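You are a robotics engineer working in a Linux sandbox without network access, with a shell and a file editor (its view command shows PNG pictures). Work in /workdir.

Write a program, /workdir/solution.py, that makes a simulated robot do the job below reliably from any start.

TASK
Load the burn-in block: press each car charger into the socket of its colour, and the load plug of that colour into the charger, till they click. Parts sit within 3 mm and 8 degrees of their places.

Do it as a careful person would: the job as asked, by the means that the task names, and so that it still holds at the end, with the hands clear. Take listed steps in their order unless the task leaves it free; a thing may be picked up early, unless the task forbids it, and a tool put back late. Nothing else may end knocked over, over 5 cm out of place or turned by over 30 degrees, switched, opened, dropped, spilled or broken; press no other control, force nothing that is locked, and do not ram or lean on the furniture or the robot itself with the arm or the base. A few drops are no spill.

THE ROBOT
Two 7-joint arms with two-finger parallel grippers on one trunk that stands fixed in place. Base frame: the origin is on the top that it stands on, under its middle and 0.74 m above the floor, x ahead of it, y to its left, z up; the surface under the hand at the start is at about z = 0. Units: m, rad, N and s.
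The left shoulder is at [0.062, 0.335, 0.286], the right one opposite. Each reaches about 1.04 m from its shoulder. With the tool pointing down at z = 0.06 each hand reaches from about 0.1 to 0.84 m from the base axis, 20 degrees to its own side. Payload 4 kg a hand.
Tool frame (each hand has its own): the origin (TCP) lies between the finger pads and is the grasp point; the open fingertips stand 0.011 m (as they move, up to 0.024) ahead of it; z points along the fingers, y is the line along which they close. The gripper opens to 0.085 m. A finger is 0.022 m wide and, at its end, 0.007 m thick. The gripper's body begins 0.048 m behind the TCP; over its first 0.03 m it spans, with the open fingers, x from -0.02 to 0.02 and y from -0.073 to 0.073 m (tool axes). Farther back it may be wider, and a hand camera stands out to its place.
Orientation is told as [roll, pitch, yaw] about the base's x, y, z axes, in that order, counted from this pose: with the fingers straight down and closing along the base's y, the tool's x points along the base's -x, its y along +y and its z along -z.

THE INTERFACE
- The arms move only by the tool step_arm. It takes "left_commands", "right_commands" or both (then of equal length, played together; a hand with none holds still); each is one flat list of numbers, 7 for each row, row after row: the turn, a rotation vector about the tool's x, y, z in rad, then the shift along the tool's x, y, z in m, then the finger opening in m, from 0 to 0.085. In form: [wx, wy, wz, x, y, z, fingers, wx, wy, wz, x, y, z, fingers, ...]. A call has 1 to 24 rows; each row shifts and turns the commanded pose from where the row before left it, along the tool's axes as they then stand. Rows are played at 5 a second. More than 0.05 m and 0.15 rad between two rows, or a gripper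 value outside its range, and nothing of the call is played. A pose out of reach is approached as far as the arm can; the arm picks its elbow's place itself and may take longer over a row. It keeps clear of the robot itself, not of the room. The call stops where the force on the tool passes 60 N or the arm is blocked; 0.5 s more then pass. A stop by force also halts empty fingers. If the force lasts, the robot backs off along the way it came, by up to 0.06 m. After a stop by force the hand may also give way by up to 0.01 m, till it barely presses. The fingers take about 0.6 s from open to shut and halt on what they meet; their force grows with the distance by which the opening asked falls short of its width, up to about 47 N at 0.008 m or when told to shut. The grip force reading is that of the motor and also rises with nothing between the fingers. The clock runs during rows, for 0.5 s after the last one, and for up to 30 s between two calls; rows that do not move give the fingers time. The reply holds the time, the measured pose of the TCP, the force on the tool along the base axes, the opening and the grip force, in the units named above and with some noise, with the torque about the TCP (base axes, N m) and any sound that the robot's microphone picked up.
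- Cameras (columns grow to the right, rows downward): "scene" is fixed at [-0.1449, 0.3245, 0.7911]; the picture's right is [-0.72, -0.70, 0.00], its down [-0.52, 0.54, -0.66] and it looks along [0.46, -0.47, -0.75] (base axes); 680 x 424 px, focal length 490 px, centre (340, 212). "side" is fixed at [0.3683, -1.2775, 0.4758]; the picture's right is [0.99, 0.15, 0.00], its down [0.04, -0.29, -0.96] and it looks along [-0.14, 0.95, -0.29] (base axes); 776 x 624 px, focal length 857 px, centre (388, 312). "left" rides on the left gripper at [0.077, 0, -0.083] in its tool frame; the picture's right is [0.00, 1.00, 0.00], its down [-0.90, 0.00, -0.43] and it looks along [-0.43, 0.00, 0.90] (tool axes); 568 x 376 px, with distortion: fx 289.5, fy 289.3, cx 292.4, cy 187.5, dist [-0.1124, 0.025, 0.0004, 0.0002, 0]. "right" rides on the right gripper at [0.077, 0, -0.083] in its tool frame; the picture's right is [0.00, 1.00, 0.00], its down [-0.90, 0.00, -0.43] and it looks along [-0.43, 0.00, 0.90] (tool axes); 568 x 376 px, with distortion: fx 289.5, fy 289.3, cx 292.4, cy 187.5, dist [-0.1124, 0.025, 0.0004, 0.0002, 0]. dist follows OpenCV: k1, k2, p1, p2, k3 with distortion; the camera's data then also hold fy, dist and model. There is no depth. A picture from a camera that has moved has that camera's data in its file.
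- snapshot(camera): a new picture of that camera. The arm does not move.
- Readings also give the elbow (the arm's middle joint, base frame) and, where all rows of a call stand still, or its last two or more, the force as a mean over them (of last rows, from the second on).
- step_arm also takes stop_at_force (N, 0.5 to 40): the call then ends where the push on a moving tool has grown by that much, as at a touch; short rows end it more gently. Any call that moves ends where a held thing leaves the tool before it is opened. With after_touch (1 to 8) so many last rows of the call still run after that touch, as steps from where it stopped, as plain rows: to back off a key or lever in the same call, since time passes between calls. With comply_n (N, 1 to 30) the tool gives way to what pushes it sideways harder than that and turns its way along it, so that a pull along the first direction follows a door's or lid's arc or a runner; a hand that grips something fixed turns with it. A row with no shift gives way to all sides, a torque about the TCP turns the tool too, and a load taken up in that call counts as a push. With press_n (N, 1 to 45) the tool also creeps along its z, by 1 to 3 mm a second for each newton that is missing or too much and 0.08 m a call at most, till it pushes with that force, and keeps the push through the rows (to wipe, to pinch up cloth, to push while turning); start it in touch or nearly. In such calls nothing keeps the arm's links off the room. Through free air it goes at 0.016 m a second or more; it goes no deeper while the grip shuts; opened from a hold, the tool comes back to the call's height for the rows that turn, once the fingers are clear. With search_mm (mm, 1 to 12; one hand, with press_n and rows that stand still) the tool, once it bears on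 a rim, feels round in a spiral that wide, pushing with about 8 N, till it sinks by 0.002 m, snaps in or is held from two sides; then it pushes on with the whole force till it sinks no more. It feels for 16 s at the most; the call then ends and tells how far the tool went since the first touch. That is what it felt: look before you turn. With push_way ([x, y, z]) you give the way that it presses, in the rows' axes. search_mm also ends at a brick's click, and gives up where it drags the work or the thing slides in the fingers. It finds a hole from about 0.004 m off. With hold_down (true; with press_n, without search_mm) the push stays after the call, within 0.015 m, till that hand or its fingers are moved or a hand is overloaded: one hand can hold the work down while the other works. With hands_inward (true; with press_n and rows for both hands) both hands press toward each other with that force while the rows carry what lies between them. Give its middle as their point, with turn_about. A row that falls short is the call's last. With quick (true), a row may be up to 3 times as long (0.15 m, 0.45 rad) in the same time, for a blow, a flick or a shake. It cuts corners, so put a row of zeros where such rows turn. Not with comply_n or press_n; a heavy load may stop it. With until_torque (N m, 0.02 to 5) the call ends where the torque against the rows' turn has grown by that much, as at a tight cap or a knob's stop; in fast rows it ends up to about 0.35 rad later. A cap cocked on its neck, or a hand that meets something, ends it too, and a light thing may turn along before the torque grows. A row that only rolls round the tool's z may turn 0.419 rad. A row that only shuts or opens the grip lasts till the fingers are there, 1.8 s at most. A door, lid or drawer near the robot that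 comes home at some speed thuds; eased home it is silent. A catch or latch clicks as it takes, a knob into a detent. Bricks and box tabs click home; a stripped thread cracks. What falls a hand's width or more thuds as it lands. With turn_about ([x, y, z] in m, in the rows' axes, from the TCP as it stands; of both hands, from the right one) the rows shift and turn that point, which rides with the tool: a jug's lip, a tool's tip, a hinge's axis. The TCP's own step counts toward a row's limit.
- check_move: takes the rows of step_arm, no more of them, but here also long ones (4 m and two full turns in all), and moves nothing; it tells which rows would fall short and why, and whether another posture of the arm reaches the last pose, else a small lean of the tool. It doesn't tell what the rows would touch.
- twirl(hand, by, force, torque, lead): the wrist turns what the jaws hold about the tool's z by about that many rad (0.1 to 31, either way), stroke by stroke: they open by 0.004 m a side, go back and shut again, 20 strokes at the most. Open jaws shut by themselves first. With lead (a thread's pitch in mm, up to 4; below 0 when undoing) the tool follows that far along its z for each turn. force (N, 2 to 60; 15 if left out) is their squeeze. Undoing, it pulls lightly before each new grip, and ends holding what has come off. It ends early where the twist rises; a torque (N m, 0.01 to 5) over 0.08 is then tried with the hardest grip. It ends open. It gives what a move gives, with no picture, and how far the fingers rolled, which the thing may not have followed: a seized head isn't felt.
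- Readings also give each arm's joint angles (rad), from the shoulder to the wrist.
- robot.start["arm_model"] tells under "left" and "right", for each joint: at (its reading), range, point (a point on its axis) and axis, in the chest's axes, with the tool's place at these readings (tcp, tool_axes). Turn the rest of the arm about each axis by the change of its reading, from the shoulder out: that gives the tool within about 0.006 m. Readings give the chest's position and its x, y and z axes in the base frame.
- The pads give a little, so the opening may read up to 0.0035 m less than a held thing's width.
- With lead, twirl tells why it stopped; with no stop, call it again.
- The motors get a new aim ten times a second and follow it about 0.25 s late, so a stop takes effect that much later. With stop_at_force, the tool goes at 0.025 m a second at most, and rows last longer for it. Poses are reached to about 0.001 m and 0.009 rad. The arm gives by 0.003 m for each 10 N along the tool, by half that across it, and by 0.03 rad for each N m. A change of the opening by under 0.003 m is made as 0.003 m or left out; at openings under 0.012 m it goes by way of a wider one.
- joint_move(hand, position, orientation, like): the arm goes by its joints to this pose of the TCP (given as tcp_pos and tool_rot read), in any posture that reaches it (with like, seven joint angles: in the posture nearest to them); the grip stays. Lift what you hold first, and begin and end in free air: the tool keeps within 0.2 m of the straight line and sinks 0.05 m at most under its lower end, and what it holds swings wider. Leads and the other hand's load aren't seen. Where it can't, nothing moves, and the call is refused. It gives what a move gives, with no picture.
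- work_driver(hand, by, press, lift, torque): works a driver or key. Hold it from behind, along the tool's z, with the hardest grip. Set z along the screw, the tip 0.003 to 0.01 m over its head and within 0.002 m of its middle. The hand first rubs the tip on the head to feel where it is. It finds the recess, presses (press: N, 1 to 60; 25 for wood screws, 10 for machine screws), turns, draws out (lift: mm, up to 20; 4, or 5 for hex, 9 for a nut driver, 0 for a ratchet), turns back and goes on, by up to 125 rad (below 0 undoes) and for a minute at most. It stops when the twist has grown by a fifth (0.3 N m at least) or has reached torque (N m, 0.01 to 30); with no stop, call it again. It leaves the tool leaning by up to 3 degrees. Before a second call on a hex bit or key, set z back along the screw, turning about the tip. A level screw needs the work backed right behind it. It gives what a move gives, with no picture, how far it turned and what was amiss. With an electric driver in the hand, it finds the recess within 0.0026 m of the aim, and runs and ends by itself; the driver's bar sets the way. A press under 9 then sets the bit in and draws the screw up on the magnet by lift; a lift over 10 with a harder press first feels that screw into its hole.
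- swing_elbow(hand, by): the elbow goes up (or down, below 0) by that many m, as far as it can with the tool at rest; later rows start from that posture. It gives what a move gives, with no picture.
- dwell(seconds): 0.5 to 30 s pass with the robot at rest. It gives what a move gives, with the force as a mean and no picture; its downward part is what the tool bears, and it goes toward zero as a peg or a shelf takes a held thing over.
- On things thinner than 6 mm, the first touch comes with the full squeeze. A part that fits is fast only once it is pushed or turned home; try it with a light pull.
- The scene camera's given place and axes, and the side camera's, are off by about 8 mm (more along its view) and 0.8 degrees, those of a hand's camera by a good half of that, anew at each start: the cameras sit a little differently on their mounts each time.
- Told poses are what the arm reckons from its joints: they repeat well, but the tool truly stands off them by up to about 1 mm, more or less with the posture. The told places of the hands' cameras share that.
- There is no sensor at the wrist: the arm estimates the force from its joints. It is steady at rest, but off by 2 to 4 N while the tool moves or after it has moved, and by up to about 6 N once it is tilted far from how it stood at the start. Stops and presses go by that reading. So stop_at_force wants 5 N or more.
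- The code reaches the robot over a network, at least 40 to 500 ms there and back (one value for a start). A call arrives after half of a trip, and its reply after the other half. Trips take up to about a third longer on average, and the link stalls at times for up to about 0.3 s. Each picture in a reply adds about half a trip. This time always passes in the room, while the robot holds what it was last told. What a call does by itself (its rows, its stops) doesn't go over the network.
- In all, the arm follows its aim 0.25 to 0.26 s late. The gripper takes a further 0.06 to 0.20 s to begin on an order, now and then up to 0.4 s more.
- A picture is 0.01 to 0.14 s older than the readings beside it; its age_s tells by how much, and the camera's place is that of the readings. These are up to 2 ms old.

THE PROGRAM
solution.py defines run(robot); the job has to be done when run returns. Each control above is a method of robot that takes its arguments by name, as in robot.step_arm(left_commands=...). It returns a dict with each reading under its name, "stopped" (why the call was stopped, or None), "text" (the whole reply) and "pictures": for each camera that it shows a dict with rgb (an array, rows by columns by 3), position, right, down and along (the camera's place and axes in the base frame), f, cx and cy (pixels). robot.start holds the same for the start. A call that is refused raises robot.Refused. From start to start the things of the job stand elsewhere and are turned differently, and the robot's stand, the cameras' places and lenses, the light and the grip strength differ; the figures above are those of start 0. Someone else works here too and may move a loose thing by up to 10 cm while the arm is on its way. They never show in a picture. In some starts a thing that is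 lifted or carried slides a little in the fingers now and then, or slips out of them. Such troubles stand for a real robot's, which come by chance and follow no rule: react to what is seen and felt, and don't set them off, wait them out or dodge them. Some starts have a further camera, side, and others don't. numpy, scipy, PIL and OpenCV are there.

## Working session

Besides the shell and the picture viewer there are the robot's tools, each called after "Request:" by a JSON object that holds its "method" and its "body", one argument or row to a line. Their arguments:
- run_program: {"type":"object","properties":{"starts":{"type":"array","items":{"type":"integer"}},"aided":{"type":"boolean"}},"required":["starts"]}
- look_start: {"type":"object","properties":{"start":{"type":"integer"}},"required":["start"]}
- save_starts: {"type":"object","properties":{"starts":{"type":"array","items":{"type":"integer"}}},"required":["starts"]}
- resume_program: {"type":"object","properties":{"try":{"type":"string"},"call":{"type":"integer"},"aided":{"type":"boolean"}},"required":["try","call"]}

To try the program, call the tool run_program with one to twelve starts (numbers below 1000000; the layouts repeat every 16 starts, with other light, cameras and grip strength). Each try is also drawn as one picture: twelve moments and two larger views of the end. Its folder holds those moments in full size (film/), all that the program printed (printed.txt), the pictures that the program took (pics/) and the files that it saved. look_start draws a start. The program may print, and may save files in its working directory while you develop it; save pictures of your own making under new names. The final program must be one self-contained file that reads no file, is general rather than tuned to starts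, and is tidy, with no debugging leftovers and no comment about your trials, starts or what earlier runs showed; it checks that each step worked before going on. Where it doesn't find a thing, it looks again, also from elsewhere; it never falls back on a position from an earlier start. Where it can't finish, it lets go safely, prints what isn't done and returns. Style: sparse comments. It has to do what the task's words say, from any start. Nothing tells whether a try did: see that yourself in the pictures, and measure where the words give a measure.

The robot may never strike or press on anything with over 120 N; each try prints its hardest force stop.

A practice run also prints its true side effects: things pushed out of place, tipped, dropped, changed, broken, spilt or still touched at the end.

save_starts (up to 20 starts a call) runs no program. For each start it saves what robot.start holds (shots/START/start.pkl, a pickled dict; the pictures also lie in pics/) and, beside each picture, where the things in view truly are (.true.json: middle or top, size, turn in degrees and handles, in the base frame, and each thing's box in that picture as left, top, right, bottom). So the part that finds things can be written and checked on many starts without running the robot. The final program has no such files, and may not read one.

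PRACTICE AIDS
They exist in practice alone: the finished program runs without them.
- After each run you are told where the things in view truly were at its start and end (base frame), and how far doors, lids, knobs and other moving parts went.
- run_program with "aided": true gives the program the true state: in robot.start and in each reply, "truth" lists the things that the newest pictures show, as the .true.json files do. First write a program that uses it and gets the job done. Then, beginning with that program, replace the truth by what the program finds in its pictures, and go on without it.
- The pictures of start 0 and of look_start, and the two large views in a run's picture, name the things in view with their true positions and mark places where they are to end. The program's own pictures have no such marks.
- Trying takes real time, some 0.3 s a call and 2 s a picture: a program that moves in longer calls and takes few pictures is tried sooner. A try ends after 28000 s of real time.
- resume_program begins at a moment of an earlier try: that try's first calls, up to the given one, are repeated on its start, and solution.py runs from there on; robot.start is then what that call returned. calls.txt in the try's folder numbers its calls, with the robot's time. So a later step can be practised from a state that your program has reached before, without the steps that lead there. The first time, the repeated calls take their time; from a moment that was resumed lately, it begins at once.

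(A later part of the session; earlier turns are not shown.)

```bash
cd /workdir && cat src/25_grips.py && cat src/30_task.py
```

```text
# ---------------------------------------------------------------- ways to hold a part

@dataclass
class Hold:
    """Two faces to pinch: the way across them, their distance, points on them, and points that the pads must miss."""
    cost: float
    across: tuple
    width: float
    contact: np.ndarray
    shunned: np.ndarray = None


def spots(x, y, z):
    return lattice(*(np.arange(low, high + 0.1, 2.0) for low, high in (x, y, z))) / 1000


HOLDS = {CHARGER: [Hold(0.0, (1, 0, 0), 0.026, spots((0, 0), (0, 0), (9, 29))),
                   Hold(0.5, (1, 0, 0), 0.0206, spots((0, 0), (0, 0), (-20, 6)), spots((-8, 8), (-8, 8), (8, 8))),
                   Hold(0.6, (0, 0, 1), 0.06, spots((-1, 1), (-1, 1), (0, 0)))],
         PLUG: [Hold(0.0, (1, 0, 0), 0.02, spots((0, 0), (-5, 5), (-11.5, 20.5))),
                Hold(0.2, (0, 1, 0), 0.012, spots((-9, 9), (0, 0), (-11.5, 20.5))),
                Hold(0.6, (0, 0, 1), 0.043, spots((-3, 3), (-1, 1), (0, 0)))]}
HOVER = 0.07
LEANS = np.radians([0, 12, -12, 25, -25, 36, -36, 45, -45, 53, -53, 62, -62, 72, -72])


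@dataclass
class Grip:
    """The tool's pose in the part's frame. `direct` grips leave the part free to be plugged in."""
    tool: Pose
    width: float
    direct: bool


@dataclass
class Reach:
    """How an arm gets to a pose: in which posture, along which line, and with the fingers how far open."""
    cost: float
    tool: Pose
    way: np.ndarray
    opening: float
    joints: np.ndarray = None

    @property
    def hover(self):
        return self.tool.shifted(HOVER * self.way)


def stances(part):
    """Ways to turn the hand for a part, as cost, hold, axes, and whether the part could go straight to its socket."""
    shape, axis = part.shape, part.pose.R[:, 2]
    trusted = part.flat or shape.round or axis[2] > 0.9
    for hold in HOLDS[shape]:
        if shape.round and not hold.across[2]:
            level = frame(axis, UP + 0.001)[:, 0]
            closings = [(0.0, turn(axis, roll) @ level) for roll in np.radians(np.arange(-90, 90, 10))]
        else:
            across = part.pose.R @ hold.across
            closings = [(skew, turn(frame(across, UP + 0.001)[:, 0], skew) @ across)
                        for skew in (0, 0.09, -0.09, 0.18, -0.18)]
        for (skew, closing), lean in itertools.product(closings, LEANS):
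            if abs(closing[2]) < 0.6:
                R = frame(turn(closing, lean) @ frame(closing, -UP)[:, 1], closing)
                cost = hold.cost + 3 * abs(skew) + 1.5 * abs(closing[2]) + 0.8 * abs(lean)
                slant = np.arccos(np.clip(-R[:, 2] @ axis, -1, 1))
                if abs(np.cos(slant)) < 0.93:
                    yield cost + 2.0, hold, R, False
                if trusted and slant < 1.17 and not skew and not hold.across[2]:
                    yield cost + 1.8 * max(0.0, slant - 0.8), hold, R, True


def seats(part, hold, R, direct):
    """The places of the TCP at which the pads hold the part, and what each costs."""
    to_tool = part.pose.R.T @ R
    contact = hold.contact @ to_tool * [1, 0, 1]
    low, high = contact.min(0), contact.max(0)
    tips = lattice(np.arange(low[0] - 0.008, high[0] + 0.009, 0.002), [0.0],
                   np.arange(low[2] + 0.003, high[2] + 0.012, 0.001))

    def depth(points):
        offset = tips[:, None] - points
        return np.minimum(0.011 - np.abs(offset[..., 0]), offset[..., 2])

    usable = (depth(contact).max(1) > 0.0028) & (tips[:, 2] < low[2] + 0.03)
    if hold.shunned is not None:
        usable &= depth(hold.shunned @ to_tool).max(1) < -0.001
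    if direct:
        usable &= tips @ to_tool[2] - 0.011 * abs(to_tool[2, 0]) > part.shape.bare
    tips = tips[usable]
    inside = depth(contact)
    share = (inside > 0.001) / (inside > 0.001).sum(1, keepdims=True)
    middle = share @ contact
    spread = np.sqrt(np.abs(share @ (contact ** 2).sum(1) - (middle ** 2).sum(1)))
    lever = np.linalg.norm((middle - 0.004 * to_tool[2])[:, [0, 2]], axis=1)
    costs = 200 * np.maximum(0.007 - inside.max(1), 0) + 120 * np.maximum(0.006 - spread, 0) + 20 * lever
    return part.pose.p + (tips - [0, 0, fingertip(hold.width)]) @ R.T, costs


def roomiest(arm, R, places, costs, width, span, cargo):
    """Of these places for a tool with these axes, the best reach that leaves room for the fingers and `cargo`."""
    def gap(points, shift=0.0):
        return arm.obstacles.gap(places[:, None] + shift + points @ R.T, most=0.006)

    free = gap(finger_points(width)) > 0.001 if len(places) else []
    if not np.any(free):
        return None
    order = np.flatnonzero(free)[np.argsort(costs[free])]
    order = np.append(order[:10], order[10::max(1, len(order) // 30)])
    places, costs, best = places[order], costs[order], None
    for (detour, way), spare in itertools.product(((0.0, UP), (0.4, -R[:, 2])), (0.016, 0.011, 0.007)):
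        floor = detour + 700 * max(0.0, 0.006 - spare / 2)
        steps = np.outer([0.004 / max(way[2], 0.2), 0.012, 0.025, 0.045, HOVER], way)
        if (best and best.cost <= costs[0] + floor) or arm.obstacles.gap(np.vstack(cargo + steps[1:, None])) < -0.001:
            continue
        fingers = finger_points(span + spare)
        room = np.minimum(np.min([gap(fingers, step) for step in steps], axis=0), spare / 2 - 0.001)
        total = np.where((room > 0.0015) & (gap(fingers) > 0.001), costs, np.inf)
        total += detour + 700 * np.maximum(0.005 - room, 0)
        if total.min() < (best.cost if best else np.inf):
            best = Reach(total.min(), Pose(places[total.argmin()], R), way, span + spare)
    return best


def postures(arm, reach, sides=(1, -1)):
    """The reach with the hand one way round and the other, where the arm can make it."""
    for side in sides:
        tool = Pose(reach.tool.p, reach.tool.R * [side, side, 1])
        room = min(arm.body_gap(tool.shifted(step * reach.way)) for step in (0, HOVER / 2, HOVER))
        choice = room > 0.005 and arm.posture(tool.shifted(HOVER * reach.way), tool)
        if choice:
            cost = reach.cost + 0.15 * choice[0] + 60 * max(0.0, 0.015 - room)
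            yield Reach(cost, tool, reach.way, reach.opening, choice[1])


# ---------------------------------------------------------------- the work station

RESTING_Z, HOME_Z = 0.072, {CHARGER: 0.055, PLUG: 0.0975}
PARKED = {"left": ((0.12, 0.72, 0.27), 0.5, 0), "right": ((0.15, -0.7, 0.27), np.pi, 0)}
SWEEP = [((0.38, -0.2, 0.27), np.pi, 0), ((0.4, -0.4, 0.27), np.pi, 0), ((0.38, 0.05, 0.27), np.pi, 0),
         ((0.35, -0.1, 0.27), 0, 0.4), ((0.35, -0.35, 0.27), 0, 0.4), ((0.38, 0.25, 0.27), np.pi, 0)]
SURVEY = [((0.08, -0.22, 0.2), np.pi, -0.1), ((0.02, 0, 0.2), np.pi, -0.2), ((0.06, 0.2, 0.2), np.pi, 0.1),
          ((0.05, 0, 0.16), np.pi / 2, 0.3), ((0.03, -0.2, 0.2), 0, 0.5), ((0.02, 0, 0.2), 0, 0.5),
          ((0, 0.22, 0.2), 0, 0.5)]
FURTHER = [((0.14, 0.15, 0.24), np.pi, 0.3), ((0.14, -0.15, 0.24), np.pi, 0.3), ((-0.02, 0.15, 0.22), np.pi, -0.2),
           ((-0.02, 0.3, 0.24), np.pi, -0.1), ((-0.02, -0.3, 0.22), np.pi, -0.3), ((0.05, 0, 0.16), -np.pi / 2, 0.3)]


def tool_at(position, yaw, pitch):
    return Pose(np.array(position, float), turn(UP, yaw) @ turn((0, 1, 0), pitch) @ TOOL_DOWN)


def spun(angle):
    return Pose(np.zeros(3), turn(UP, angle))


@dataclass
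class Held:
    shape: Shape
    colour: str
    grip: Grip


class Station:
    """What is known of the bench, and how to learn more of it."""

    def __init__(self, robot):
        self.robot = robot
        self.right, self.left = Arm(robot, "right"), Arm(robot, "left")
        self.arm = self.right
        self.block = self.scenery = self.held = self.lost_at = None
        self.leads, self.misfires = [], []
        self.fixed, self.sockets, self.seated = {}, {}, {}
        self.clicked = set()

    def update(self, without=None):
        """Gives the arms their obstacles: the room, the other arm when parked, and all parts but one."""
        parts = []
        for lead in best_apart(self.leads) + [Sighting(*key, pose, 1.0) for key, pose in self.seated.items()]:
            if lead.merit > 0.55 and not (without and lead.near(without, 0.03)):
                parts += lead.shape.solids(lead.pose)
        for arm, solids in self.fixed.items():
            arm.obstacles = Obstacles(solids + parts)

    def snapshot(self):
        return Picture(self.robot.snapshot(camera=self.arm.name)["pictures"][self.arm.name], self.arm)

    def note(self, picture):
        """Drops the leads that this picture belies and adds those that it shows."""
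        def gone(lead):
            pixels = picture.pixels(lead.pose(np.outer([-0.006, 0.004, 0.014], UP)))
            return (picture.sees(pixels).all() and self.scenery.in_sight(lead.pose.p[None], picture.pose.p).all()
                    and sample(picture.patches(lead.colour), pixels[None]).min() < 0.5)

        def loose(lead):
            return not any(colour == lead.colour and np.linalg.norm(lead.pose.p - pose.p) < 0.03
                           for (_, colour), pose in self.seated.items())

        new = [s for colour in COLOURS for s in sightings(picture, colour, self.scenery) if loose(s)]
        self.leads = best_apart([lead for lead in self.leads if not gone(lead)] + new, by_shape=True)
        self.update()
        return new

    def forget(self, part):
        self.leads = [lead for lead in self.leads if not lead.near(part, 0.03)]

    def lookouts(self, places, origin):
        for place in places:
            with contextlib.suppress(Setback):
                self.arm.go(origin @ tool_at(*place))
                yield self.snapshot()

    def prepare(self):
        """Parks the left arm, finds the block, calibrates the camera on it and notes where the parts lie."""
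        right, left = self.right, self.left
        stand = stand_solids() + [right.pedestal(), left.pedestal()]
        for arm in (right, left):
            arm.slide(Pose(np.array([min(arm.pose.p[0], 0.42), arm.pose.p[1], 0.26]), arm.pose.R), step=0.04)
        left.obstacles = Obstacles(unseen_solids() + stand + right.solids(right.q))
        left.go(tool_at(*PARKED["left"]))
        left.parked = left.q
        right.obstacles = Obstacles(unseen_solids() + stand + left.solids(left.parked))
        right.parked = right.posture(tool_at(*PARKED["right"]))[1]

        pictures, rings = [], []
        for picture in self.lookouts(SWEEP, Pose(np.zeros(3))):
            pictures.append(picture)
            rings += [(picture, *ring) for ring in rings_in(picture).items()]
            if socket_row(rings):
                break
        else:
            raise Setback("the burn-in block was not found")
        block, places = socket_row(rings)
        right.obstacles = Obstacles(fixture_solids(block) + room_solids(block) + stand + left.solids(left.parked))
        for picture in self.lookouts(SURVEY, block):
            pictures.append(picture)
            rings += [(picture, *ring) for ring in rings_in(picture).items()]
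        self.block = block = calibrate(right, rings, block, places)
        self.sockets = {colour: block @ Pose(np.array([0, y, 0])) @ spun(np.pi / 2) for colour, y in places.items()}
        self.scenery = Scenery(block, room_solids(block) + stand)
        for arm, other in ((right, left), (left, right)):
            self.fixed[arm] = fixture_solids(block) + room_solids(block) + stand + other.solids(other.parked)
        for picture in pictures:
            self.note(picture)

    def work_with(self, arm):
        """Parks the arm that has been at work, unless it is this one."""
        if arm is not self.arm:
            self.arm.travel(self.arm.chain.forward(self.arm.parked)[0], self.arm.parked)
            self.arm = arm

    def view(self, target, earlier=(), distance=0.18, slant=0.5):
        """Takes a picture of `target` at about that slant, from a direction unlike that of earlier pictures."""
        self.work_with(self.right)
        arm, options = self.arm, []
        for yaw, pitch, roll in itertools.product(np.arange(12) * np.pi / 6, (0.45, 0.15, -0.15, -0.45, 0.75),
                                                  (0, 0.4, -0.4)):
            R = turn(UP, yaw) @ turn((0, 1, 0), pitch) @ turn((1, 0, 0), roll) @ TOOL_DOWN
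            camera = arm.camera_pose(Pose(np.zeros(3), R))
            swing = Rotation.from_matrix(R @ arm.pose.R.T).magnitude()
            for side, height in itertools.product((0, 0.4, -0.4), (-0.15, -0.35, 0.05)):
                ray = camera.R @ unit([side, height, 1])
                cost = 3 * abs(np.arccos(-ray[2]) - slant) + 0.4 * abs(side) + abs(height + 0.15) + 0.4 * swing
                cost += sum(30 * max(0.0, ray @ unit(target - picture.pose.p) - 0.8) for picture in earlier)
                options += [(cost + 15 * further, Pose(target - ray * (distance + further) - camera.p, R), ray)
                            for further in (0.0, 0.08)]
        good = []
        for cost, pose, ray in sorted(options, key=lambda option: option[0]):
            line = target - np.outer(np.linspace(0.04, distance, 15), ray)
            choice = arm.obstacles.gap(line) > 0.01 and arm.hand_gap(pose, WIDE_OPEN) > 0.02 and arm.posture(pose)
            if choice:
                good.append((cost + 0.4 * choice[0], pose, choice[1]))
            if len(good) == 12:
                break
        if not good:
            raise Setback("there is no place to look from")
        arm.travel(*min(good, key=lambda option: option[0])[1:])
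        if arm.opening < WIDE_OPEN:
            arm.fingers(WIDE_OPEN)
        return self.snapshot()

    def study(self, lead):
        """Looks closely at a lead till it is plain what lies there and how."""
        pictures, part = [], None
        self.forget(lead)
        for slant in (0.5, 0.6, 0.7):
            self.leads.append(part or lead)
            self.update()
            pictures.append(self.view((part or lead).pose.p, pictures, slant=slant))
            self.forget(part or lead)
            here = [s for s in self.note(pictures[-1]) if s.near(lead, 0.035)]
            found = [examine(views, guess, self.scenery) for guess in here + [part or lead]
                     for views in ([pictures] if len(pictures) < 3 else [pictures[1:], pictures[::2]])]
            part = max(found, key=lambda s: s.merit)
            trace("study", self, (part, len(pictures)))
            if part.sure and part.merit > (0.75 if len(pictures) == 1 else 0.6):
                self.forget(part)
                self.leads.append(part)
                return part
            if part.merit < 0.35:
                part = None
                if len(pictures) > 1 and not here:
                    break
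        return None

    def search(self):
        """Pictures in which a missing part may show: first of where it was last, then of the whole bench."""
        if self.lost_at is not None:
            spot, self.lost_at = np.append(self.lost_at[:2], 0.03), None
            with contextlib.suppress(Setback):
< truncated lines 312-405 >
... direct), hold.width, span, part.pose(part.shape.points))
            for reach in postures(arm, found) if found and cost + found.cost < ceiling else ():
                reach.cost += cost + sum(1.5 for tool in self.misfires if np.trace(tool.R.T @ reach.tool.R) > 2.8
                                         and np.linalg.norm(tool.p - reach.tool.p) < 0.02)
                grip = Grip(part.pose.inv() @ reach.tool, hold.width, direct)
                if reach.cost < ceiling and (not direct or any(self.ways_in(part.shape, part.colour, grip))):
                    best, ceiling = (reach, grip), reach.cost
        return best

    def plan_lay(self):
        """A free place on the mat for the held part, if can be one from which it can go straight to its socket."""
        arm, shape, grip, options = self.arm, self.held.shape, self.held.grip, []
        others = [lead.pose.p for lead in self.leads if lead.merit > 0.55]
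        rolls = np.arange(0, 2 * np.pi, np.pi / 18 if shape.round else np.pi / 2)
        for heading, roll in itertools.product(np.arange(12) * np.pi / 6, rolls):
            pose = shape.lying((0, 0), heading, 0.0, roll)
            tool = pose @ grip.tool
            if tool.R[2, 2] < -0.25 and abs(tool.R[2, 1]) < 0.4:
                awkward = 0.3 * Rotation.from_matrix(tool.R @ arm.pose.R.T).magnitude() + 3 * abs(tool.R[2, 1])
                awkward += tool.R[2, 2] + (0.0 if shape.round else abs(pose.R[2, 0]))
                for x, y in itertools.product((0.125, 0.16), np.arange(-0.15, 0.16, 0.05)):
                    at = self.block((x, y, MAT_Z))
                    crowding = max([0.0] + [0.11 - np.linalg.norm(at - p) for p in others])
                    options.append((awkward + 40 * crowding + 2 * np.linalg.norm(at - arm.pose.p), pose.shifted(at)))
        unfit, fallback = set(), None
        for _, pose in sorted(options, key=lambda option: option[0]):
            place, points = tuple(np.round([*pose.p, *pose.R[:, 2]], 3)), pose(shape.points)
            if place in unfit or arm.obstacles.gap(points + 0.02 * UP) < 0.012:
                continue
            tool, drops = pose @ grip.tool, np.arange(0.0005, 0.009, 0.002)
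            found = roomiest(arm, tool.R, tool.p + np.outer(drops, UP), 200 * drops, grip.width, grip.width, points)
            for reach in postures(arm, found, sides=(1,)) if found else ():
                laid = Sighting(shape, self.held.colour, pose, 1.0, flat=True)
                if self.plan_pick(self.right, laid, ceiling=2.2 + 0.05 * len(unfit), direct_only=True):
                    return reach, laid
                unfit.add(place)
                fallback = fallback or (reach, laid)
            if len(unfit) > 40:
                break
        if not fallback:
            raise Setback("there is no free place to lay it")
        return fallback

    def plan_from_above(self, standing, home, depth, width, spins):
        """Tool poses that meet the back of a standing part, turn it by one of `spins` and press it home."""
        arm, options = self.right, []
        for yaw, lean, spin in itertools.product(np.arange(12) * np.pi / 6, (0, 0.25, -0.25, 0.5, -0.5), spins):
            R = tool_at((0, 0, 0), yaw, lean).R
            lowest = fingertip(width) * R[:, 2] - 0.011 * np.sign(R[2, 0].round(3)) * R[:, 0] * (1 if depth <= 0 else 0.7)
            tool = Pose(-depth * UP - (lowest if depth <= 0 else fingertip(width) * R[:, 2] * [1, 1, 0] + lowest * UP), R)
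            options.append((2 * abs(lean) + abs(spin), tool, spin))
        best = None
        for cost, tool, spin in sorted(options, key=lambda option: option[0]):
            if best and cost > best[0]:
                break
            turning = [Pose(standing, home.R) @ spun(-spin * share) @ tool for share in (1, 0.66, 0.33, 0)]
            pressed = home @ tool
            if min(arm.hand_gap(pose, width + 0.014) for pose in turning + [pressed]) > 0.003:
                choice = arm.posture(turning[0].shifted(0.04 * UP), *turning, pressed.shifted(-0.012 * UP))
                if choice and (not best or cost + 0.3 * choice[0] < best[0]):
                    best = cost + 0.3 * choice[0], turning, pressed, choice[1]
        if not best:
            raise Setback("its socket can't be reached from above")
        return best[1:]


class Loader(Planner):
    """Makes the moves."""

    def descend(self, tool, way=UP, force=10):
        """Comes in a straight line to `tool`, gently over the last stretch; tells whether it got there."""
        arm = self.arm
        if arm.slide(tool.shifted(0.025 * way), step=0.015, stop_at_force=15):
            arm.slide(tool, step=0.005, stop_at_force=force)
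        return (arm.pose.p - tool.p) @ way < 0.0025

    def withdraw(self, way=UP):
        self.arm.slide(self.arm.aim.shifted(HOVER * way), step=0.015)

    def shut_on(self, tool, width, way=UP):
        arm = self.arm
        if self.descend(tool, way):
            arm.settle(tool)
            arm.fingers(0.0)
            if abs(arm.width - width) < 0.0035:
                return
            arm.fingers(max(arm.width, width) + 0.01)
        self.withdraw(way)
        raise Setback("the grip missed")

    def let_go(self, way=UP, spare=0.012):
        """Eases off, opens the fingers a little and takes the hand away."""
        arm = self.arm
        arm.slide(arm.pose, rows=2)
        arm.fingers(arm.width + spare)
        self.held, arm.load = None, np.empty((0, 3))
        self.withdraw(way)
        self.update()

    def pick(self, part):
        self.update(without=part)
        arm, plan = self.right, self.plan_pick(self.right, part)
        helped = self.plan_pick(self.left, part, ceiling=plan[0].cost - 2.0 if plan else np.inf)
        if helped:
            arm, plan = self.left, helped
        if not plan:
            raise Setback("there is no way to grip it")
        reach, grip = plan
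        trace("plan", self, (part, arm, reach, grip))
        self.update()
        self.work_with(arm)
        arm.travel(reach.hover, reach.joints)
        arm.fingers(reach.opening)
        self.misfires.append(reach.tool)

        picture = self.snapshot()
        pose, merit = fit_pose([picture], part.shape, part.colour, part.pose, FLAT, self.scenery)
        moved = np.abs(pose(part.shape.points) - part.pose(part.shape.points)).max()
        trace("check", self, (merit, moved))
        if moved > (0.006 if arm is self.right else 0.012) or 0 <= merit < 0.3:
            self.forget(part)
            self.lost_at = part.pose.p
            if arm is self.right:
                self.note(picture)
            raise Setback("it is no longer where it was")
        if arm is self.left or merit < 0.55:
            pose = part.pose
        self.shut_on(pose @ grip.tool, grip.width, reach.way)
        self.misfires.pop()

        # The pads have squared the part up and centred it between them.
        inside, planned = arm.pose.inv() @ pose, grip.tool.inv()
        in_hand = Pose(inside.p * [1, 0, 1] + planned.p * [0, 1, 0], planned.R)
        self.held = Held(part.shape, part.colour, Grip(in_hand.inv(), arm.width, grip.direct))
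        arm.load = in_hand(part.shape.points)
        self.forget(part)
        self.update()
        trace("gripped", self, None)
        self.withdraw(reach.way)
        self.check_hold()

    def check_hold(self):
        if abs(self.arm.width - self.held.grip.width) > 0.003:
            raise Setback("it slipped in the fingers")

    def lay_down(self):
        reach, laid = self.plan_lay()
        self.arm.travel(reach.hover, reach.joints)
        self.descend(reach.tool, reach.way, force=7)
        self.leads.append(laid)
        self.lost_at = laid.pose.p
        self.let_go(reach.way, reach.opening - self.held.grip.width)

    def fetch(self, shape, colour):
        """Brings the part over its socket, after laying it down for a better grip if need be.

        Gives the tool's pose for when the part is in."""
        for _ in range(3):
            self.pick(self.find(shape, colour))
            if self.held.grip.direct:
                break
            self.lay_down()
        else:
            raise Setback("no grip on it suits")
        way = min(self.ways_in(shape, colour, self.held.grip), key=lambda way: way[0], default=None)
        if not way:
            raise Setback("its socket can't be reached")
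        _, tool, joints = way
        self.arm.travel(tool.shifted(HOVER * UP), joints)
        self.check_hold()
        trace("hover", self, None)
        return tool

    def press(self, key, home_z, limit=54):
        """Pushes straight down, giving way sideways, till the part clicks or resists with `limit`."""
        arm, idle = self.arm, self.arm.force * [1, 1, 0]
        arm.sounds.clear()
        while not arm.sounds and arm.force[2] < limit - 3 and arm.pose.p[2] > home_z - 0.007:
            sideways = (arm.force - idle) * [1, 1, 0]
            step = 0.0001 * (sideways - sideways.clip(-3, 3)) - min(0.003, 0.00025 * (limit - arm.force[2])) * UP
            if not arm.slide(arm.aim.shifted(step), rows=2) or arm.aim.p[2] < home_z - 0.03:
                break
            trace("press", self, home_z)
        if any("snap" in sound or "click" in sound for sound in arm.sounds):
            self.clicked.add(key)
        trace("pressed", self, key in self.clicked)

    def push_home(self, shape, colour):
        """Presses a part that stands in its place with the tips of the shut fingers."""
        arm, standing, back = self.arm, self.seated[shape, colour], shape.length / 2 * UP
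        self.update(without=Sighting(shape, colour, standing, 1.0))
        turning, pressed, joints = self.plan_from_above(standing.p + back, self.home(shape, colour).shifted(back),
                                                        0.0, 0.0, [0.0])
        self.update()
        arm.travel(turning[0].shifted(0.04 * UP), joints)
        arm.fingers(0.0)
        self.descend(turning[0].shifted(0.003 * UP))
        self.press((shape, colour), pressed.p[2])
        arm.slide(arm.pose.shifted(HOVER * UP), step=0.015)

    def drop_in_charger(self, colour):
        tool = self.fetch(CHARGER, colour)
        arm = self.arm
        arm.slide(tool.shifted(0.036 * UP), step=0.015, stop_at_force=12)
        arm.settle(tool.shifted(0.036 * UP))
        arm.slide(arm.aim.shifted(-0.038 * UP), step=0.005, stop_at_force=12)
        trace("dropped", self, tool)
        self.check_hold()
        if arm.pose.p[2] > tool.p[2] + 0.012:
            raise Setback("it did not enter its socket")
        self.let_go()

    def turn_and_press_charger(self, colour):
        """Takes the resting charger from above, turns its slot along the row and presses it home."""
        arm, seen, home = self.arm, self.seated[CHARGER, colour], self.home(CHARGER, colour)
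        back, twist = 0.03 * UP, wrap(angle_about(UP, seen.R[:, 0], home.R[:, 0]), np.pi)
        self.update(without=Sighting(CHARGER, colour, seen, 1.0))
        turning, pressed, joints = self.plan_from_above(seen.p + back, home.shifted(back), 0.014, 0.026,
                                                        [twist, twist - np.copysign(np.pi, twist)])
        self.update()
        arm.travel(turning[0].shifted(0.04 * UP), joints)
        arm.fingers(0.04)
        self.shut_on(turning[0], 0.026)
        for tool in turning[1:]:
            arm.slide(tool)
        slot, score = match_slot(self.snapshot(), seen.p + back)
        twist = wrap(angle_about(UP, slot.R[:, 0], home.R[:, 0]), np.pi)
        trace("turned", self, (score, twist))
        if score > 0.7 and abs(twist) > 0.1:
            self.let_go()
            raise Setback("it did not turn with the fingers")
        self.press((CHARGER, colour), pressed.p[2])
        self.let_go()

    def push_in_plug(self, colour):
        tool = self.fetch(PLUG, colour)
        arm, across = self.arm, self.sockets[colour].R[:, 1]
        for miss, limit in ((0.0, 38), (0.0025, 38), (-0.0025, 38), (0.0, 54)):
            above = tool.shifted(0.013 * UP + miss * across)
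            arm.slide(above, step=0.015, stop_at_force=15)
            arm.settle(above)
            trace("above", self, above)
            self.press((PLUG, colour), tool.p[2], limit)
            self.check_hold()
            if (PLUG, colour) in self.clicked or arm.pose.p[2] < tool.p[2] + 0.002:
                self.let_go()
                return
            arm.slide(arm.pose.shifted((above.p[2] - arm.pose.p[2]) * UP))
        raise Setback("it did not enter the slot")

    def is_home(self, shape, colour):
        slack = 0.004 if (shape, colour) in self.clicked else 0.001
        return self.seated[shape, colour].p[2] < self.home(shape, colour).p[2] + slack

    def load(self, shape, colour, again):
        """Puts one part in its place and sees that it is home."""
        look, put_in = ((self.look_at_charger, self.drop_in_charger) if shape is CHARGER
                        else (self.look_at_plug, self.push_in_plug))
        key = shape, colour
        if not (again and look(colour)):
            put_in(colour)
            if not look(colour):
                raise Setback("it is not in its place")
        if shape is CHARGER and key not in self.clicked:
            self.turn_and_press_charger(colour)
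            if not look(colour):
                raise Setback("it is not in its place")
        if not (key in self.clicked and self.is_home(*key)):
            self.push_home(*key)
            if not (look(colour) and self.is_home(*key)):
                raise Setback("it did not click home")
        self.seated[key] = Pose(self.home(*key).p, self.seated[key].R)
        self.lost_at = None

    def recover(self):
        """Leaves the hand empty and in free air."""
        arm = self.arm
        arm.slide(arm.pose, rows=2)
        if self.held and arm.width < 0.006:
            self.held, arm.load, self.lost_at = None, np.empty((0, 3)), arm.pose.p
        self.update()
        if arm.hand_gap(arm.pose) < 0.015:
            self.withdraw()
        if self.held:
            self.lay_down()


def run(robot):
    loader = Loader(robot)
    steps, tried = [(shape, colour) for shape in (CHARGER, PLUG) for colour in COLOURS], []
    loader.prepare()
    trace("prepared", loader, None)
    for shape in (CHARGER, CHARGER, PLUG, PLUG, CHARGER, PLUG):
        for colour in COLOURS:
            for _ in range(3):
                if (shape, colour) not in steps or (shape is PLUG and (CHARGER, colour) in steps):
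                    break
                try:
                    loader.load(shape, colour, (shape, colour) in tried)
                    steps.remove((shape, colour))
                except Setback as setback:
                    print(f"{colour} {shape.name}: {setback}")
                    loader.recover()
                tried.append((shape, colour))
    for shape, colour in steps:
        print(f"Not done: the {colour} {shape.name}.")
```

```bash
cd /workdir && sed -n 165,285p src/30_task.py; cat dev/trace.py dev/plan.py dev/inhand.py dev/lib.py dev/replay.py dev/show.py
```

```text
                self.leads.append(part)
                return part
            if part.merit < 0.35:
                part = None
                if len(pictures) > 1 and not here:
                    break
        return None

    def search(self):
        """Pictures in which a missing part may show: first of where it was last, then of the whole bench."""
        if self.lost_at is not None:
            spot, self.lost_at = np.append(self.lost_at[:2], 0.03), None
            with contextlib.suppress(Setback):
                yield self.view(spot, distance=0.27, slant=0.35)
        self.work_with(self.right)
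        yield from self.lookouts(SURVEY + FURTHER, self.block)

    def find(self, shape, colour):
        ruled_out = []
        for picture in itertools.chain([None], self.search(), [None]):
            if picture:
                self.note(picture)
            least = 0.65 if picture else 0.35 if ruled_out or self.lost_at is None else 0.75
            for _ in range(4):
                leads = [lead for lead in self.leads if lead.colour == colour and not any(map(lead.near, ruled_out))]
                leads = [lead for lead in leads if lead.shape is shape and lead.merit > least
                         and not any(lead.near(other) and other.merit > lead.merit + 0.25 for other in leads)]
                if not leads:
                    break
                lead = max(leads, key=lambda s: s.merit)
                with contextlib.suppress(Setback):
                    part = self.study(lead)
                    if part and part.shape is shape:
                        self.lost_at = None
                        return part
                ruled_out.append(lead)
        raise Setback("it was not found")

    def home(self, shape, colour):
        return self.sockets[colour].shifted(HOME_Z[shape] * UP)

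    def look_at_charger(self, colour):
        """Notes how the charger stands in this socket, with x along its slot; gives that, or None."""
        foot, pictures = self.sockets[colour].p, []
        self.seated.setdefault((CHARGER, colour), self.home(CHARGER, colour).shifted(0.025 * UP))
        self.update()
        for _ in range(2):
            pictures.append(self.view(foot + 0.095 * UP, pictures, distance=0.15))
            slot, score = find_slot(pictures[-1], foot, (0.085, 0.097, 0.109))
            trace("slot", self, (slot, score, foot))
            if score > 0.7 and np.linalg.norm((slot.p - foot)[:2]) < 0.0035:
                self.seated[CHARGER, colour] = Pose(foot + (slot.p[2] - foot[2] - 0.03) * UP, slot.R)
                break
        else:
            del self.seated[CHARGER, colour]
        self.update()
        return self.seated.get((CHARGER, colour))

    def look_at_plug(self, colour):
        """Notes how the plug stands in this charger; gives that, or None."""
        home, pictures = self.home(PLUG, colour), []
        self.seated[PLUG, colour] = home.shifted(0.005 * UP)
        self.update()
        for _ in range(2):
            pictures.append(self.view(home.p + 0.015 * UP, pictures, distance=0.16, slant=0.8))
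            pose, merit = max((fit_pose(pictures, PLUG, colour, home.shifted(z * UP), STANDING, self.scenery)
                               for z in (0.0, 0.006)), key=lambda fit: fit[1])
            trace("plug", self, (pose, merit, home))
            if merit > 0.45 and -0.004 < pose.p[2] - home.p[2] < 0.011:
                self.seated[PLUG, colour] = pose
                break
        else:
            del self.seated[PLUG, colour]
        self.update()
        return self.seated.get((PLUG, colour))


class Planner(Station):
    """Chooses grips and places."""

    def ways_in(self, shape, colour, grip):
        """Poses of the part in its socket that this grip allows, each with the cost and joints of its approach."""
        arm, socket = self.right, self.sockets[colour]
        if shape is PLUG:
            slot = self.seated.get((CHARGER, colour), socket)
            skew = wrap(angle_about(UP, socket.R[:, 0], slot.R[:, 0]), np.pi)
            skew -= np.clip(skew / 2, -0.02, 0.02)
            home, yaws = self.home(PLUG, colour), (skew, skew + np.pi)
        else:
            home, yaws = socket.shifted(RESTING_Z * UP), np.arange(12) * np.pi / 6
        for yaw in yaws:
            tool = home @ spun(yaw) @ grip.tool
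            if arm.hand_gap(tool, grip.width + 0.012, loaded=False) > 0.003 and arm.body_gap(tool) > 0.015:
                choice = arm.posture(tool.shifted(HOVER * UP), tool, tool.shifted(-0.015 * UP))
                if choice:
                    yield choice[0] + 3 * abs(tool.R[:, 2] @ self.block.R[:, 1]), tool, choice[1]

    def plan_pick(self, arm, part, ceiling=np.inf, direct_only=False):
        """The best reach for a part that costs less than `ceiling`, with its grip; or None."""
        best = None
        for cost, hold, R, direct in sorted(stances(part), key=lambda stance: stance[0]):
            if cost + 0.4 > ceiling:
                break
            if arm is not self.right if direct else direct_only:
                continue
            span = hold.width if hold.shunned is None else np.ptp(part.shape.points[:, 0])
            found = roomiest(arm, R, *seats(part, hold, R, direct), hold.width, span, part.pose(part.shape.points))
            for reach in postures(arm, found) if found and cost + found.cost < ceiling else ():
                reach.cost += cost + sum(1.5 for tool in self.misfires if np.trace(tool.R.T @ reach.tool.R) > 2.8
                                         and np.linalg.norm(tool.p - reach.tool.p) < 0.02)
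                grip = Grip(part.pose.inv() @ reach.tool, hold.width, direct)
                if reach.cost < ceiling and (not direct or any(self.ways_in(part.shape, part.colour, grip))):
                    best, ceiling = (reach, grip), reach.cost
        return best

    def plan_lay(self):
        """A free place on the mat for the held part, if can be one from which it can go straight to its socket."""
        arm, shape, grip, options = self.arm, self.held.shape, self.held.grip, []
        others = [lead.pose.p for lead in self.leads if lead.merit > 0.55]
        rolls = np.arange(0, 2 * np.pi, np.pi / 18 if shape.round else np.pi / 2)
        for heading, roll in itertools.product(np.arange(12) * np.pi / 6, rolls):


# ---- dev only
import pickle, time, traceback
LOG = []
class Proxy:
    def __init__(s, robot):
        s._r = robot; s.start = robot.start; s.Refused = robot.Refused; s.n = 0; s.truth = robot.start.get('truth'); s.time = 0
    def __getattr__(s, name):
        def call(**kw):
            try: r = getattr(s._r, name)(**kw)
            except s.Refused as e:
                LOG.append(dict(n=s.n, call=name, args=kw, refused=str(e))); say(f'[{s.n}] refused {name}', str(e)[:40]); raise
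            s.n += 1; s.time = r.get('time', s.time)
            if r.get('truth') is not None: s.truth = r['truth']
            LOG.append(dict(n=s.n, call=name, args=kw, reply={k: v for k, v in r.items() if k != 'arm_model'}))
            if r.get('stopped') and not kw.get('stop_at_force'): print(f'[{s.n}] STOP', name, r['stopped'][:150])
            if r.get('heard') and 'snap' not in str(r['heard']): print(f'[{s.n}] heard', r['heard'])
            return r
        return call
def true_part(st, p, name=None):
    T = [t for t in (st.robot.truth or []) if t['name'] in ('car charger', 'load plug') and (name is None or name in t['name'])]
    t = min(T, key=lambda t: np.linalg.norm(np.array(t['centre']) - p), default=None)
    return t if t and np.linalg.norm(np.array(t['centre']) - p) < 0.04 else None
def mm(v): return '(' + ','.join(f'{1000*x:.1f}' for x in np.ravel(v)) + ')'
VERBOSE = 1
SHOTS = ('gripped', 'hover', 'turned')
def say(*a): LINES.append(' '.join(map(str, a)))
LINES = []
def trace(tag, st, data):
    r, arm = st.robot, st.arm
    shot = None
    if tag in SHOTS:
        shot = r._r.snapshot(camera='right'); r.n += 1
        if shot.get('truth') is not None: r.truth = shot['truth']
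    LOG.append(dict(n=r.n, tag=tag, shot=shot, pose=(arm.pose.p, arm.pose.R), aim=(arm.aim.p, arm.aim.R), force=arm.force, width=arm.width,
                    mount=(arm.mount.p, arm.mount.R), block=st.block and (st.block.p, st.block.R),
                    held=st.held and (st.held[0].name, st.held[1], st.held[2].tool.p, st.held[2].tool.R, st.held[2].width)))
    head = f'[{r.n} t{r.time:.0f}] {tag}'
    if tag == 'prepared': say(head, mm(st.block.p), len(st.leads))
    elif tag in ('hover', 'above') and st.held:
        pose = arm.pose @ st.held[2].tool.inv(); t = true_part(st, pose.p, st.held[0].name)
        say(head, st.held[1], st.held[0].name, f'w{arm.width*1000:.1f}', t and ('err ' + mm(np.array(t['centre']) - pose.p) + f" tilt {t['tilt']} yaw {t['yaw']}"))
    elif tag == 'dropped': say(head, mm(arm.pose.p - data.p))
    elif tag == 'press': CURVE.append(f'{(arm.pose.p[2]-data)*1000:.1f}:{arm.force[2]:.0f}')
    elif tag == 'pressed': say(head, data, ' '.join(CURVE), 'side', np.round(arm.force[:2])); CURVE.clear()
    elif tag == 'slot':
        slot, score, top = data
        say(head, f'{score:.2f}', mm(slot.p - top), f'{np.degrees(wrap(angle_about(UP, st.block.R[:, 1], slot.R[:, 0]), np.pi)):.1f}deg')
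    elif tag not in ('turned', 'gripped'): say(head, data if data is not None else '')
CURVE = []
_run = run
def run(robot):
    p = Proxy(robot)
    global print
    _print = print
    def print(*a): _print(f'[{p.n}]', *a); say('**', *a)
    try: _run(p)
    except Exception: print(traceback.format_exc()[-900:])
    print(f'end t={p.time:.0f}')
    open('trace.txt', 'w').write('\n'.join(LINES) + '\n')
    pickle.dump(dict(start={k: v for k, v in robot.start.items() if k != 'pictures'}, log=LOG), open('log.pkl', 'wb'))
exec(open('/workdir/dev/lib.py').read())
import time
class R: pass
def trace(*a): pass
def station(s):
    cache=f'/tmp/station{s}.pkl'
    if not os.path.exists(cache):
        L,P,sc=setup(s); parts=[]
        for i in range(12,28,2):
            c=np.array(L[i]['tag']['centre'])
            S=[x for p in P[i:i+2] for col in COLOURS for x in sightings(p,col,sc) if np.linalg.norm(x.pose.p[:2]-c[:2])<0.025]
            e=max((examine(P[i:i+2],g,sc) for g in best_apart(S,True)),key=lambda x:x.merit)
            parts.append((e.shape.name,e.colour,e.pose.p,e.pose.R,e.merit,e.flat,e.sure,L[i]['tag']))
        pickle.dump((sc.block.p,sc.block.R,parts),open(cache,'wb'))
    bp,bR,raw=pickle.load(open(cache,'rb')); b=Pose(bp,bR); parts=[]
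    for n,c,p,Rm,m,f,su,t in raw:
        e=Sighting(CHARGER if n=='charger' else PLUG,c,Pose(p,Rm),m,f,su); e.truth=t; parts.append(e)
    r=R(); r.start=pickle.load(open(f'/workdir/shots/{s}/start.pkl','rb'))
    st=Loader(r); stand=stand_solids()+[st.right.pedestal(),st.left.pedestal()]
    for a in (st.left,st.right):
        a.obstacles=Obstacles(unseen_solids()); a.parked=a.posture(tool_at(*PARKED[a.name]))[1]
    st.left.q=st.left.parked; st.left.pose=tool_at(*PARKED['left'])
    st.block=b; st.scenery=Scenery(b,room_solids(b)+stand)
    st.sockets={c:b@Pose(np.array([0,y,0]),turn(UP,np.pi/2)) for c,y in OFF.items()}
    for a,o in ((st.right,st.left),(st.left,st.right)): st.fixed[a]=fixture_solids(b)+room_solids(b)+stand+o.solids(o.parked)
    st.leads=parts
    return st,parts
def describe(pl):
    if not pl: return 'NONE'
    r,g=pl
    return f"{'D' if g.direct else 's'} {r.cost:.1f} w{g.width*1000:.0f}+{(r.opening-g.width)*1000:.0f} lean{np.degrees(np.arccos(-r.tool.R[2,2])):.0f}{'^' if r.tool.R[2,0]>0 else 'v'}{'' if r.way[2]>.999 else ' slant'}"
if __name__=='__main__':
  for s in map(int,sys.argv[1:]):
    st,parts=station(s); out=[]
    for part in sorted(parts,key=lambda p:(p.shape is PLUG,COLOURS.index(p.colour))):
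        t0=time.time(); st.update(without=part); pl=st.plan_pick(st.right,part); t1=time.time()
        txt=describe(pl); st.arm=st.right
        h=st.plan_pick(st.left,part,pl[0].cost-2 if pl else np.inf)
        if h: txt+=' LEFT '+describe(h); pl=h; st.arm=st.left
        if pl:
            st.forget(part); st.update(); r,g=pl
            if not g.direct:
                st.arm.q=r.joints; st.arm.pose=r.hover; st.held=Held(part.shape,part.colour,g)
                try: st.plan_lay()
                except Setback as e: txt+=' NOLAY'
            st.seated[part.shape,part.colour]=st.home(part.shape,part.colour)
        out.append(f"{part.colour[0]}{part.shape.name[0]} {txt} [{time.time()-t0:.0f}s]")
    print(s,'|'.join(out),flush=True)
exec(open('/workdir/dev/lib.py').read())
def shots(run):
    d=pickle.load(open(glob.glob(f'/workdir/runs/{run}*/log.pkl')[0],'rb'))
    out=[]
    for l in d['log']:
        if l.get('shot'):
            arm=FakeArm(); arm.mount=Pose(*l['mount']); arm.pose=Pose(*l['pose']); arm.width=l['width']
            l['pic']=Picture(l['shot']['pictures']['right'],arm); out.append(l)
    return out
def held_pose(l): return Pose(*l['pose'])@Pose(l['held'][2],l['held'][3]).inv()
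SH={'charger':CHARGER,'plug':PLUG}
if __name__=='__main__':
    ims=[]
    for l in shots(sys.argv[1]):
        if len(sys.argv)>2 and not int(sys.argv[2])<=l['n']<=int(sys.argv[3]): continue
        it=[(SH[l['held'][0]],held_pose(l),'')] if l['held'] else []
        im=draw(l['pic'],it,2)[330:800,470:800].copy()
        cv2.putText(im,f"{l['n']} {l['tag']}",(5,15),0,0.5,(255,255,0)); ims.append(cv2.resize(im,None,fx=.7,fy=.7,interpolation=cv2.INTER_AREA))
    tile(ims[:28],7)
import glob,pickle,sys,os
src=''.join(open(f).read() for f in sorted(glob.glob('/workdir/src/*.py')))
exec(compile(src,'/workdir/solution.py','exec'))
def log(s): return pickle.load(open(glob.glob(f'/workdir/runs/01[012]_start{s}/log.pkl')[0],'rb'))
def tile(ims,cols,out='/workdir/pics/a.png'):
    h=max(i.shape[0] for i in ims);w=max(i.shape[1] for i in ims)
    W=np.zeros((h*((len(ims)+cols-1)//cols),w*cols,3),np.uint8)
    for k,i in enumerate(ims): W[k//cols*h:k//cols*h+i.shape[0],k%cols*w:k%cols*w+i.shape[1]]=i
    cv2.imwrite(out,W[:,:,::-1])
class FakeArm:
    def __init__(s): s.mount=Pose(np.zeros(3)); s.width=0.085
def pictures(L,arm=None):
    arm=arm or FakeArm(); out=[]
    for l in L:
        d=l['pic']; cam=Pose(np.array(d['position']),frame(d['along'],d['down']))
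        arm.pose=cam@Pose(CAMERA_AT,CAMERA_AXES).inv(); arm.width=l['width']
        out.append(Picture(d,arm))
    return arm,out
def true_block(L):
    for l in L:
        for t in l['truth']:
            if t['name']=='burn-in block': return t
OFF=dict(red=.09,white=.03,blue=-.03,yellow=-.09)
def cal(arm,P):
    obs=[(p,c,o) for p in P[:12] for c,o in rings_in(p).items() if c!='white']
    c0=np.mean([fit_circle(p.on_level(o,RING_Z))[0]-[0,OFF[c]] for p,c,o in obs],0)
    def res(x):
        arm.mount=Pose(np.zeros(3)).nudged(x[:6])
        r=[]
        for p,c,o in obs:
            m=fit_circle(p.on_level(o,RING_Z+x[9]))[0]
            r+=list((m-x[6:8]-OFF[c]*np.array([-np.sin(x[8]),np.cos(x[8])]))/0.0005)
        return np.r_[r,x[:3]/0.004,x[3:6]/0.008,x[9]/0.0015]
    f=least_squares(res,np.r_[np.zeros(6),c0,0,0],loss='soft_l1',x_scale=0.001); res(f.x)
    return Pose(np.r_[f.x[6:8],f.x[9]],turn(UP,f.x[8]))
def setup(s):
    L=log(s); arm,P=pictures(L); block=cal(arm,P)
    peds=[rod((0.062,y,0),(0.062,y,0.33),0.05) for y in (-.335,.335)]
    return L,P,Scenery(block,room_solids(block)+stand_solids()+peds)
def draw(p,items,scale=1):
    im=np.ascontiguousarray(np.uint8(cv2.resize(p.rgb,None,fx=scale,fy=scale,interpolation=cv2.INTER_CUBIC).clip(0,255)))
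    for shape,pose,text in items:
        for pc in shape.pieces:
            h=cv2.convexHull(np.int32(((p.pixels(pose(pc))+.5)*scale-.5)*16))
            cv2.polylines(im,[h],True,(255,0,255),1,cv2.LINE_AA,4)
        if text: cv2.putText(im,text,tuple(np.int32(p.pixels(pose.p)*scale+[10,-20]).tolist()),0,0.45,(255,255,0))
    return im
def wire(p,solids,scale=2):
    im=np.ascontiguousarray(np.uint8(cv2.resize(p.rgb**0.8*3,None,fx=scale,fy=scale,interpolation=cv2.INTER_CUBIC).clip(0,255)))
    for s in solids:
        hx,hy,hz=s.half; r=s.rounding; ring=[]
        for k,(sx,sy) in enumerate(((1,1),(-1,1),(-1,-1),(1,-1))):
            for a in np.linspace(0,np.pi/2,7)+k*np.pi/2: ring.append((sx*(hx-r)+r*np.cos(a),sy*(hy-r)+r*np.sin(a)))
        ring=np.array(ring+ring[:1]); ring=np.vstack([np.linspace(a,b,12) for a,b in zip(ring[:-1],ring[1:])])
        for z,col in ((hz,(255,0,255)),(-hz,(0,255,255))):
            X=s.pose(np.c_[ring,np.full(len(ring),z)]); 
            if z<0: X[:,2]=np.maximum(X[:,2],0.012 if hx<0.1 and abs(X[:,0].mean())>0.15 else 0)
            ok=p.pose.inv()(X)[:,2]>0.03
            if ok.sum()>1: cv2.polylines(im,[np.int32(((p.pixels(X[ok])+.5)*scale-.5)*16)],False,col,1,cv2.LINE_AA,4)
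    return im
"""replay(run, upto): runs src against logged replies; raises Diverged with the call that differs."""
exec(open('/workdir/dev/lib.py').read())
class Diverged(BaseException): pass
class Refused(Exception): pass
class Replay:
    Refused=Refused
    def __init__(s,run,upto=10**9):
        d=pickle.load(open(glob.glob(f'/workdir/runs/{run}*/log.pkl')[0],'rb'))
        s.start=d['start']; s.calls=[l for l in d['log'] if 'call' in l]; s.i=0; s.upto=upto; s.n=0
    def __getattr__(s,name):
        def call(**kw):
            if s.i>=len(s.calls): raise Diverged('end')
            l=s.calls[s.i]
            same=l['call']==name and all(np.allclose(kw[k],l['args'][k],atol=2e-3) for k in kw if k not in('hand','camera','orientation'))
            if not same or l['n']>s.upto: raise Diverged(l['n'],name,kw,l['call'],l['args'])
            s.i+=1; s.n=l['n']
            if 'refused' in l: raise Refused(l['refused'])
            return l['reply']
        return call
ST=[]
def trace(tag,st,data):
    if not ST: ST.append(st)
def replay(runname,upto=10**9):
    try: run(Replay(runname,upto))
    except Diverged as e: return ST[0],e.args
import pickle,sys,glob,numpy as np
d=pickle.load(open(glob.glob(f'/workdir/runs/{sys.argv[1]}*/log.pkl')[0],'rb'))
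a,b=int(sys.argv[2]),int(sys.argv[3])
for l in d['log']:
    if a<=l['n']<=b and 'call' in l:
        if 'refused' in l: print('refused',l['refused']); continue
        r=l['reply']
        if l['call']=='snapshot': print(l['n'],'snapshot'); continue
        cm=l['args'].get('right_commands'); s=''
        if cm: c=np.reshape(cm,(-1,7)); s=f"{len(c)}r d{np.round(c[:,3:6].sum(0)*1000,1)} f{c[-1,6]*1000:.0f}"
        opt={k:v for k,v in l['args'].items() if k not in('right_commands','position','orientation','like','hand')}
        print(l['n'],f"{r['time']:.1f}",l['call'][:5],s,opt or '',np.round(np.array(r['right_tcp_pos'])*1000,1),r['right_force'],f"w{r['right_grip_width']*1000:.1f}",r.get('heard') or '',(r['stopped'] or '')[:110])
        if len(sys.argv)>4 and r.get('truth'):
            p=np.array(r['right_tcp_pos'])
            for t in r['truth']:
                if t['name'] in('car charger','load plug') and np.linalg.norm(p-t['centre'])<0.06: print('      ',t['name'],np.round(np.array(t['centre'])*1000,1),'tilt',t['tilt'],'yaw',t['yaw'])
```

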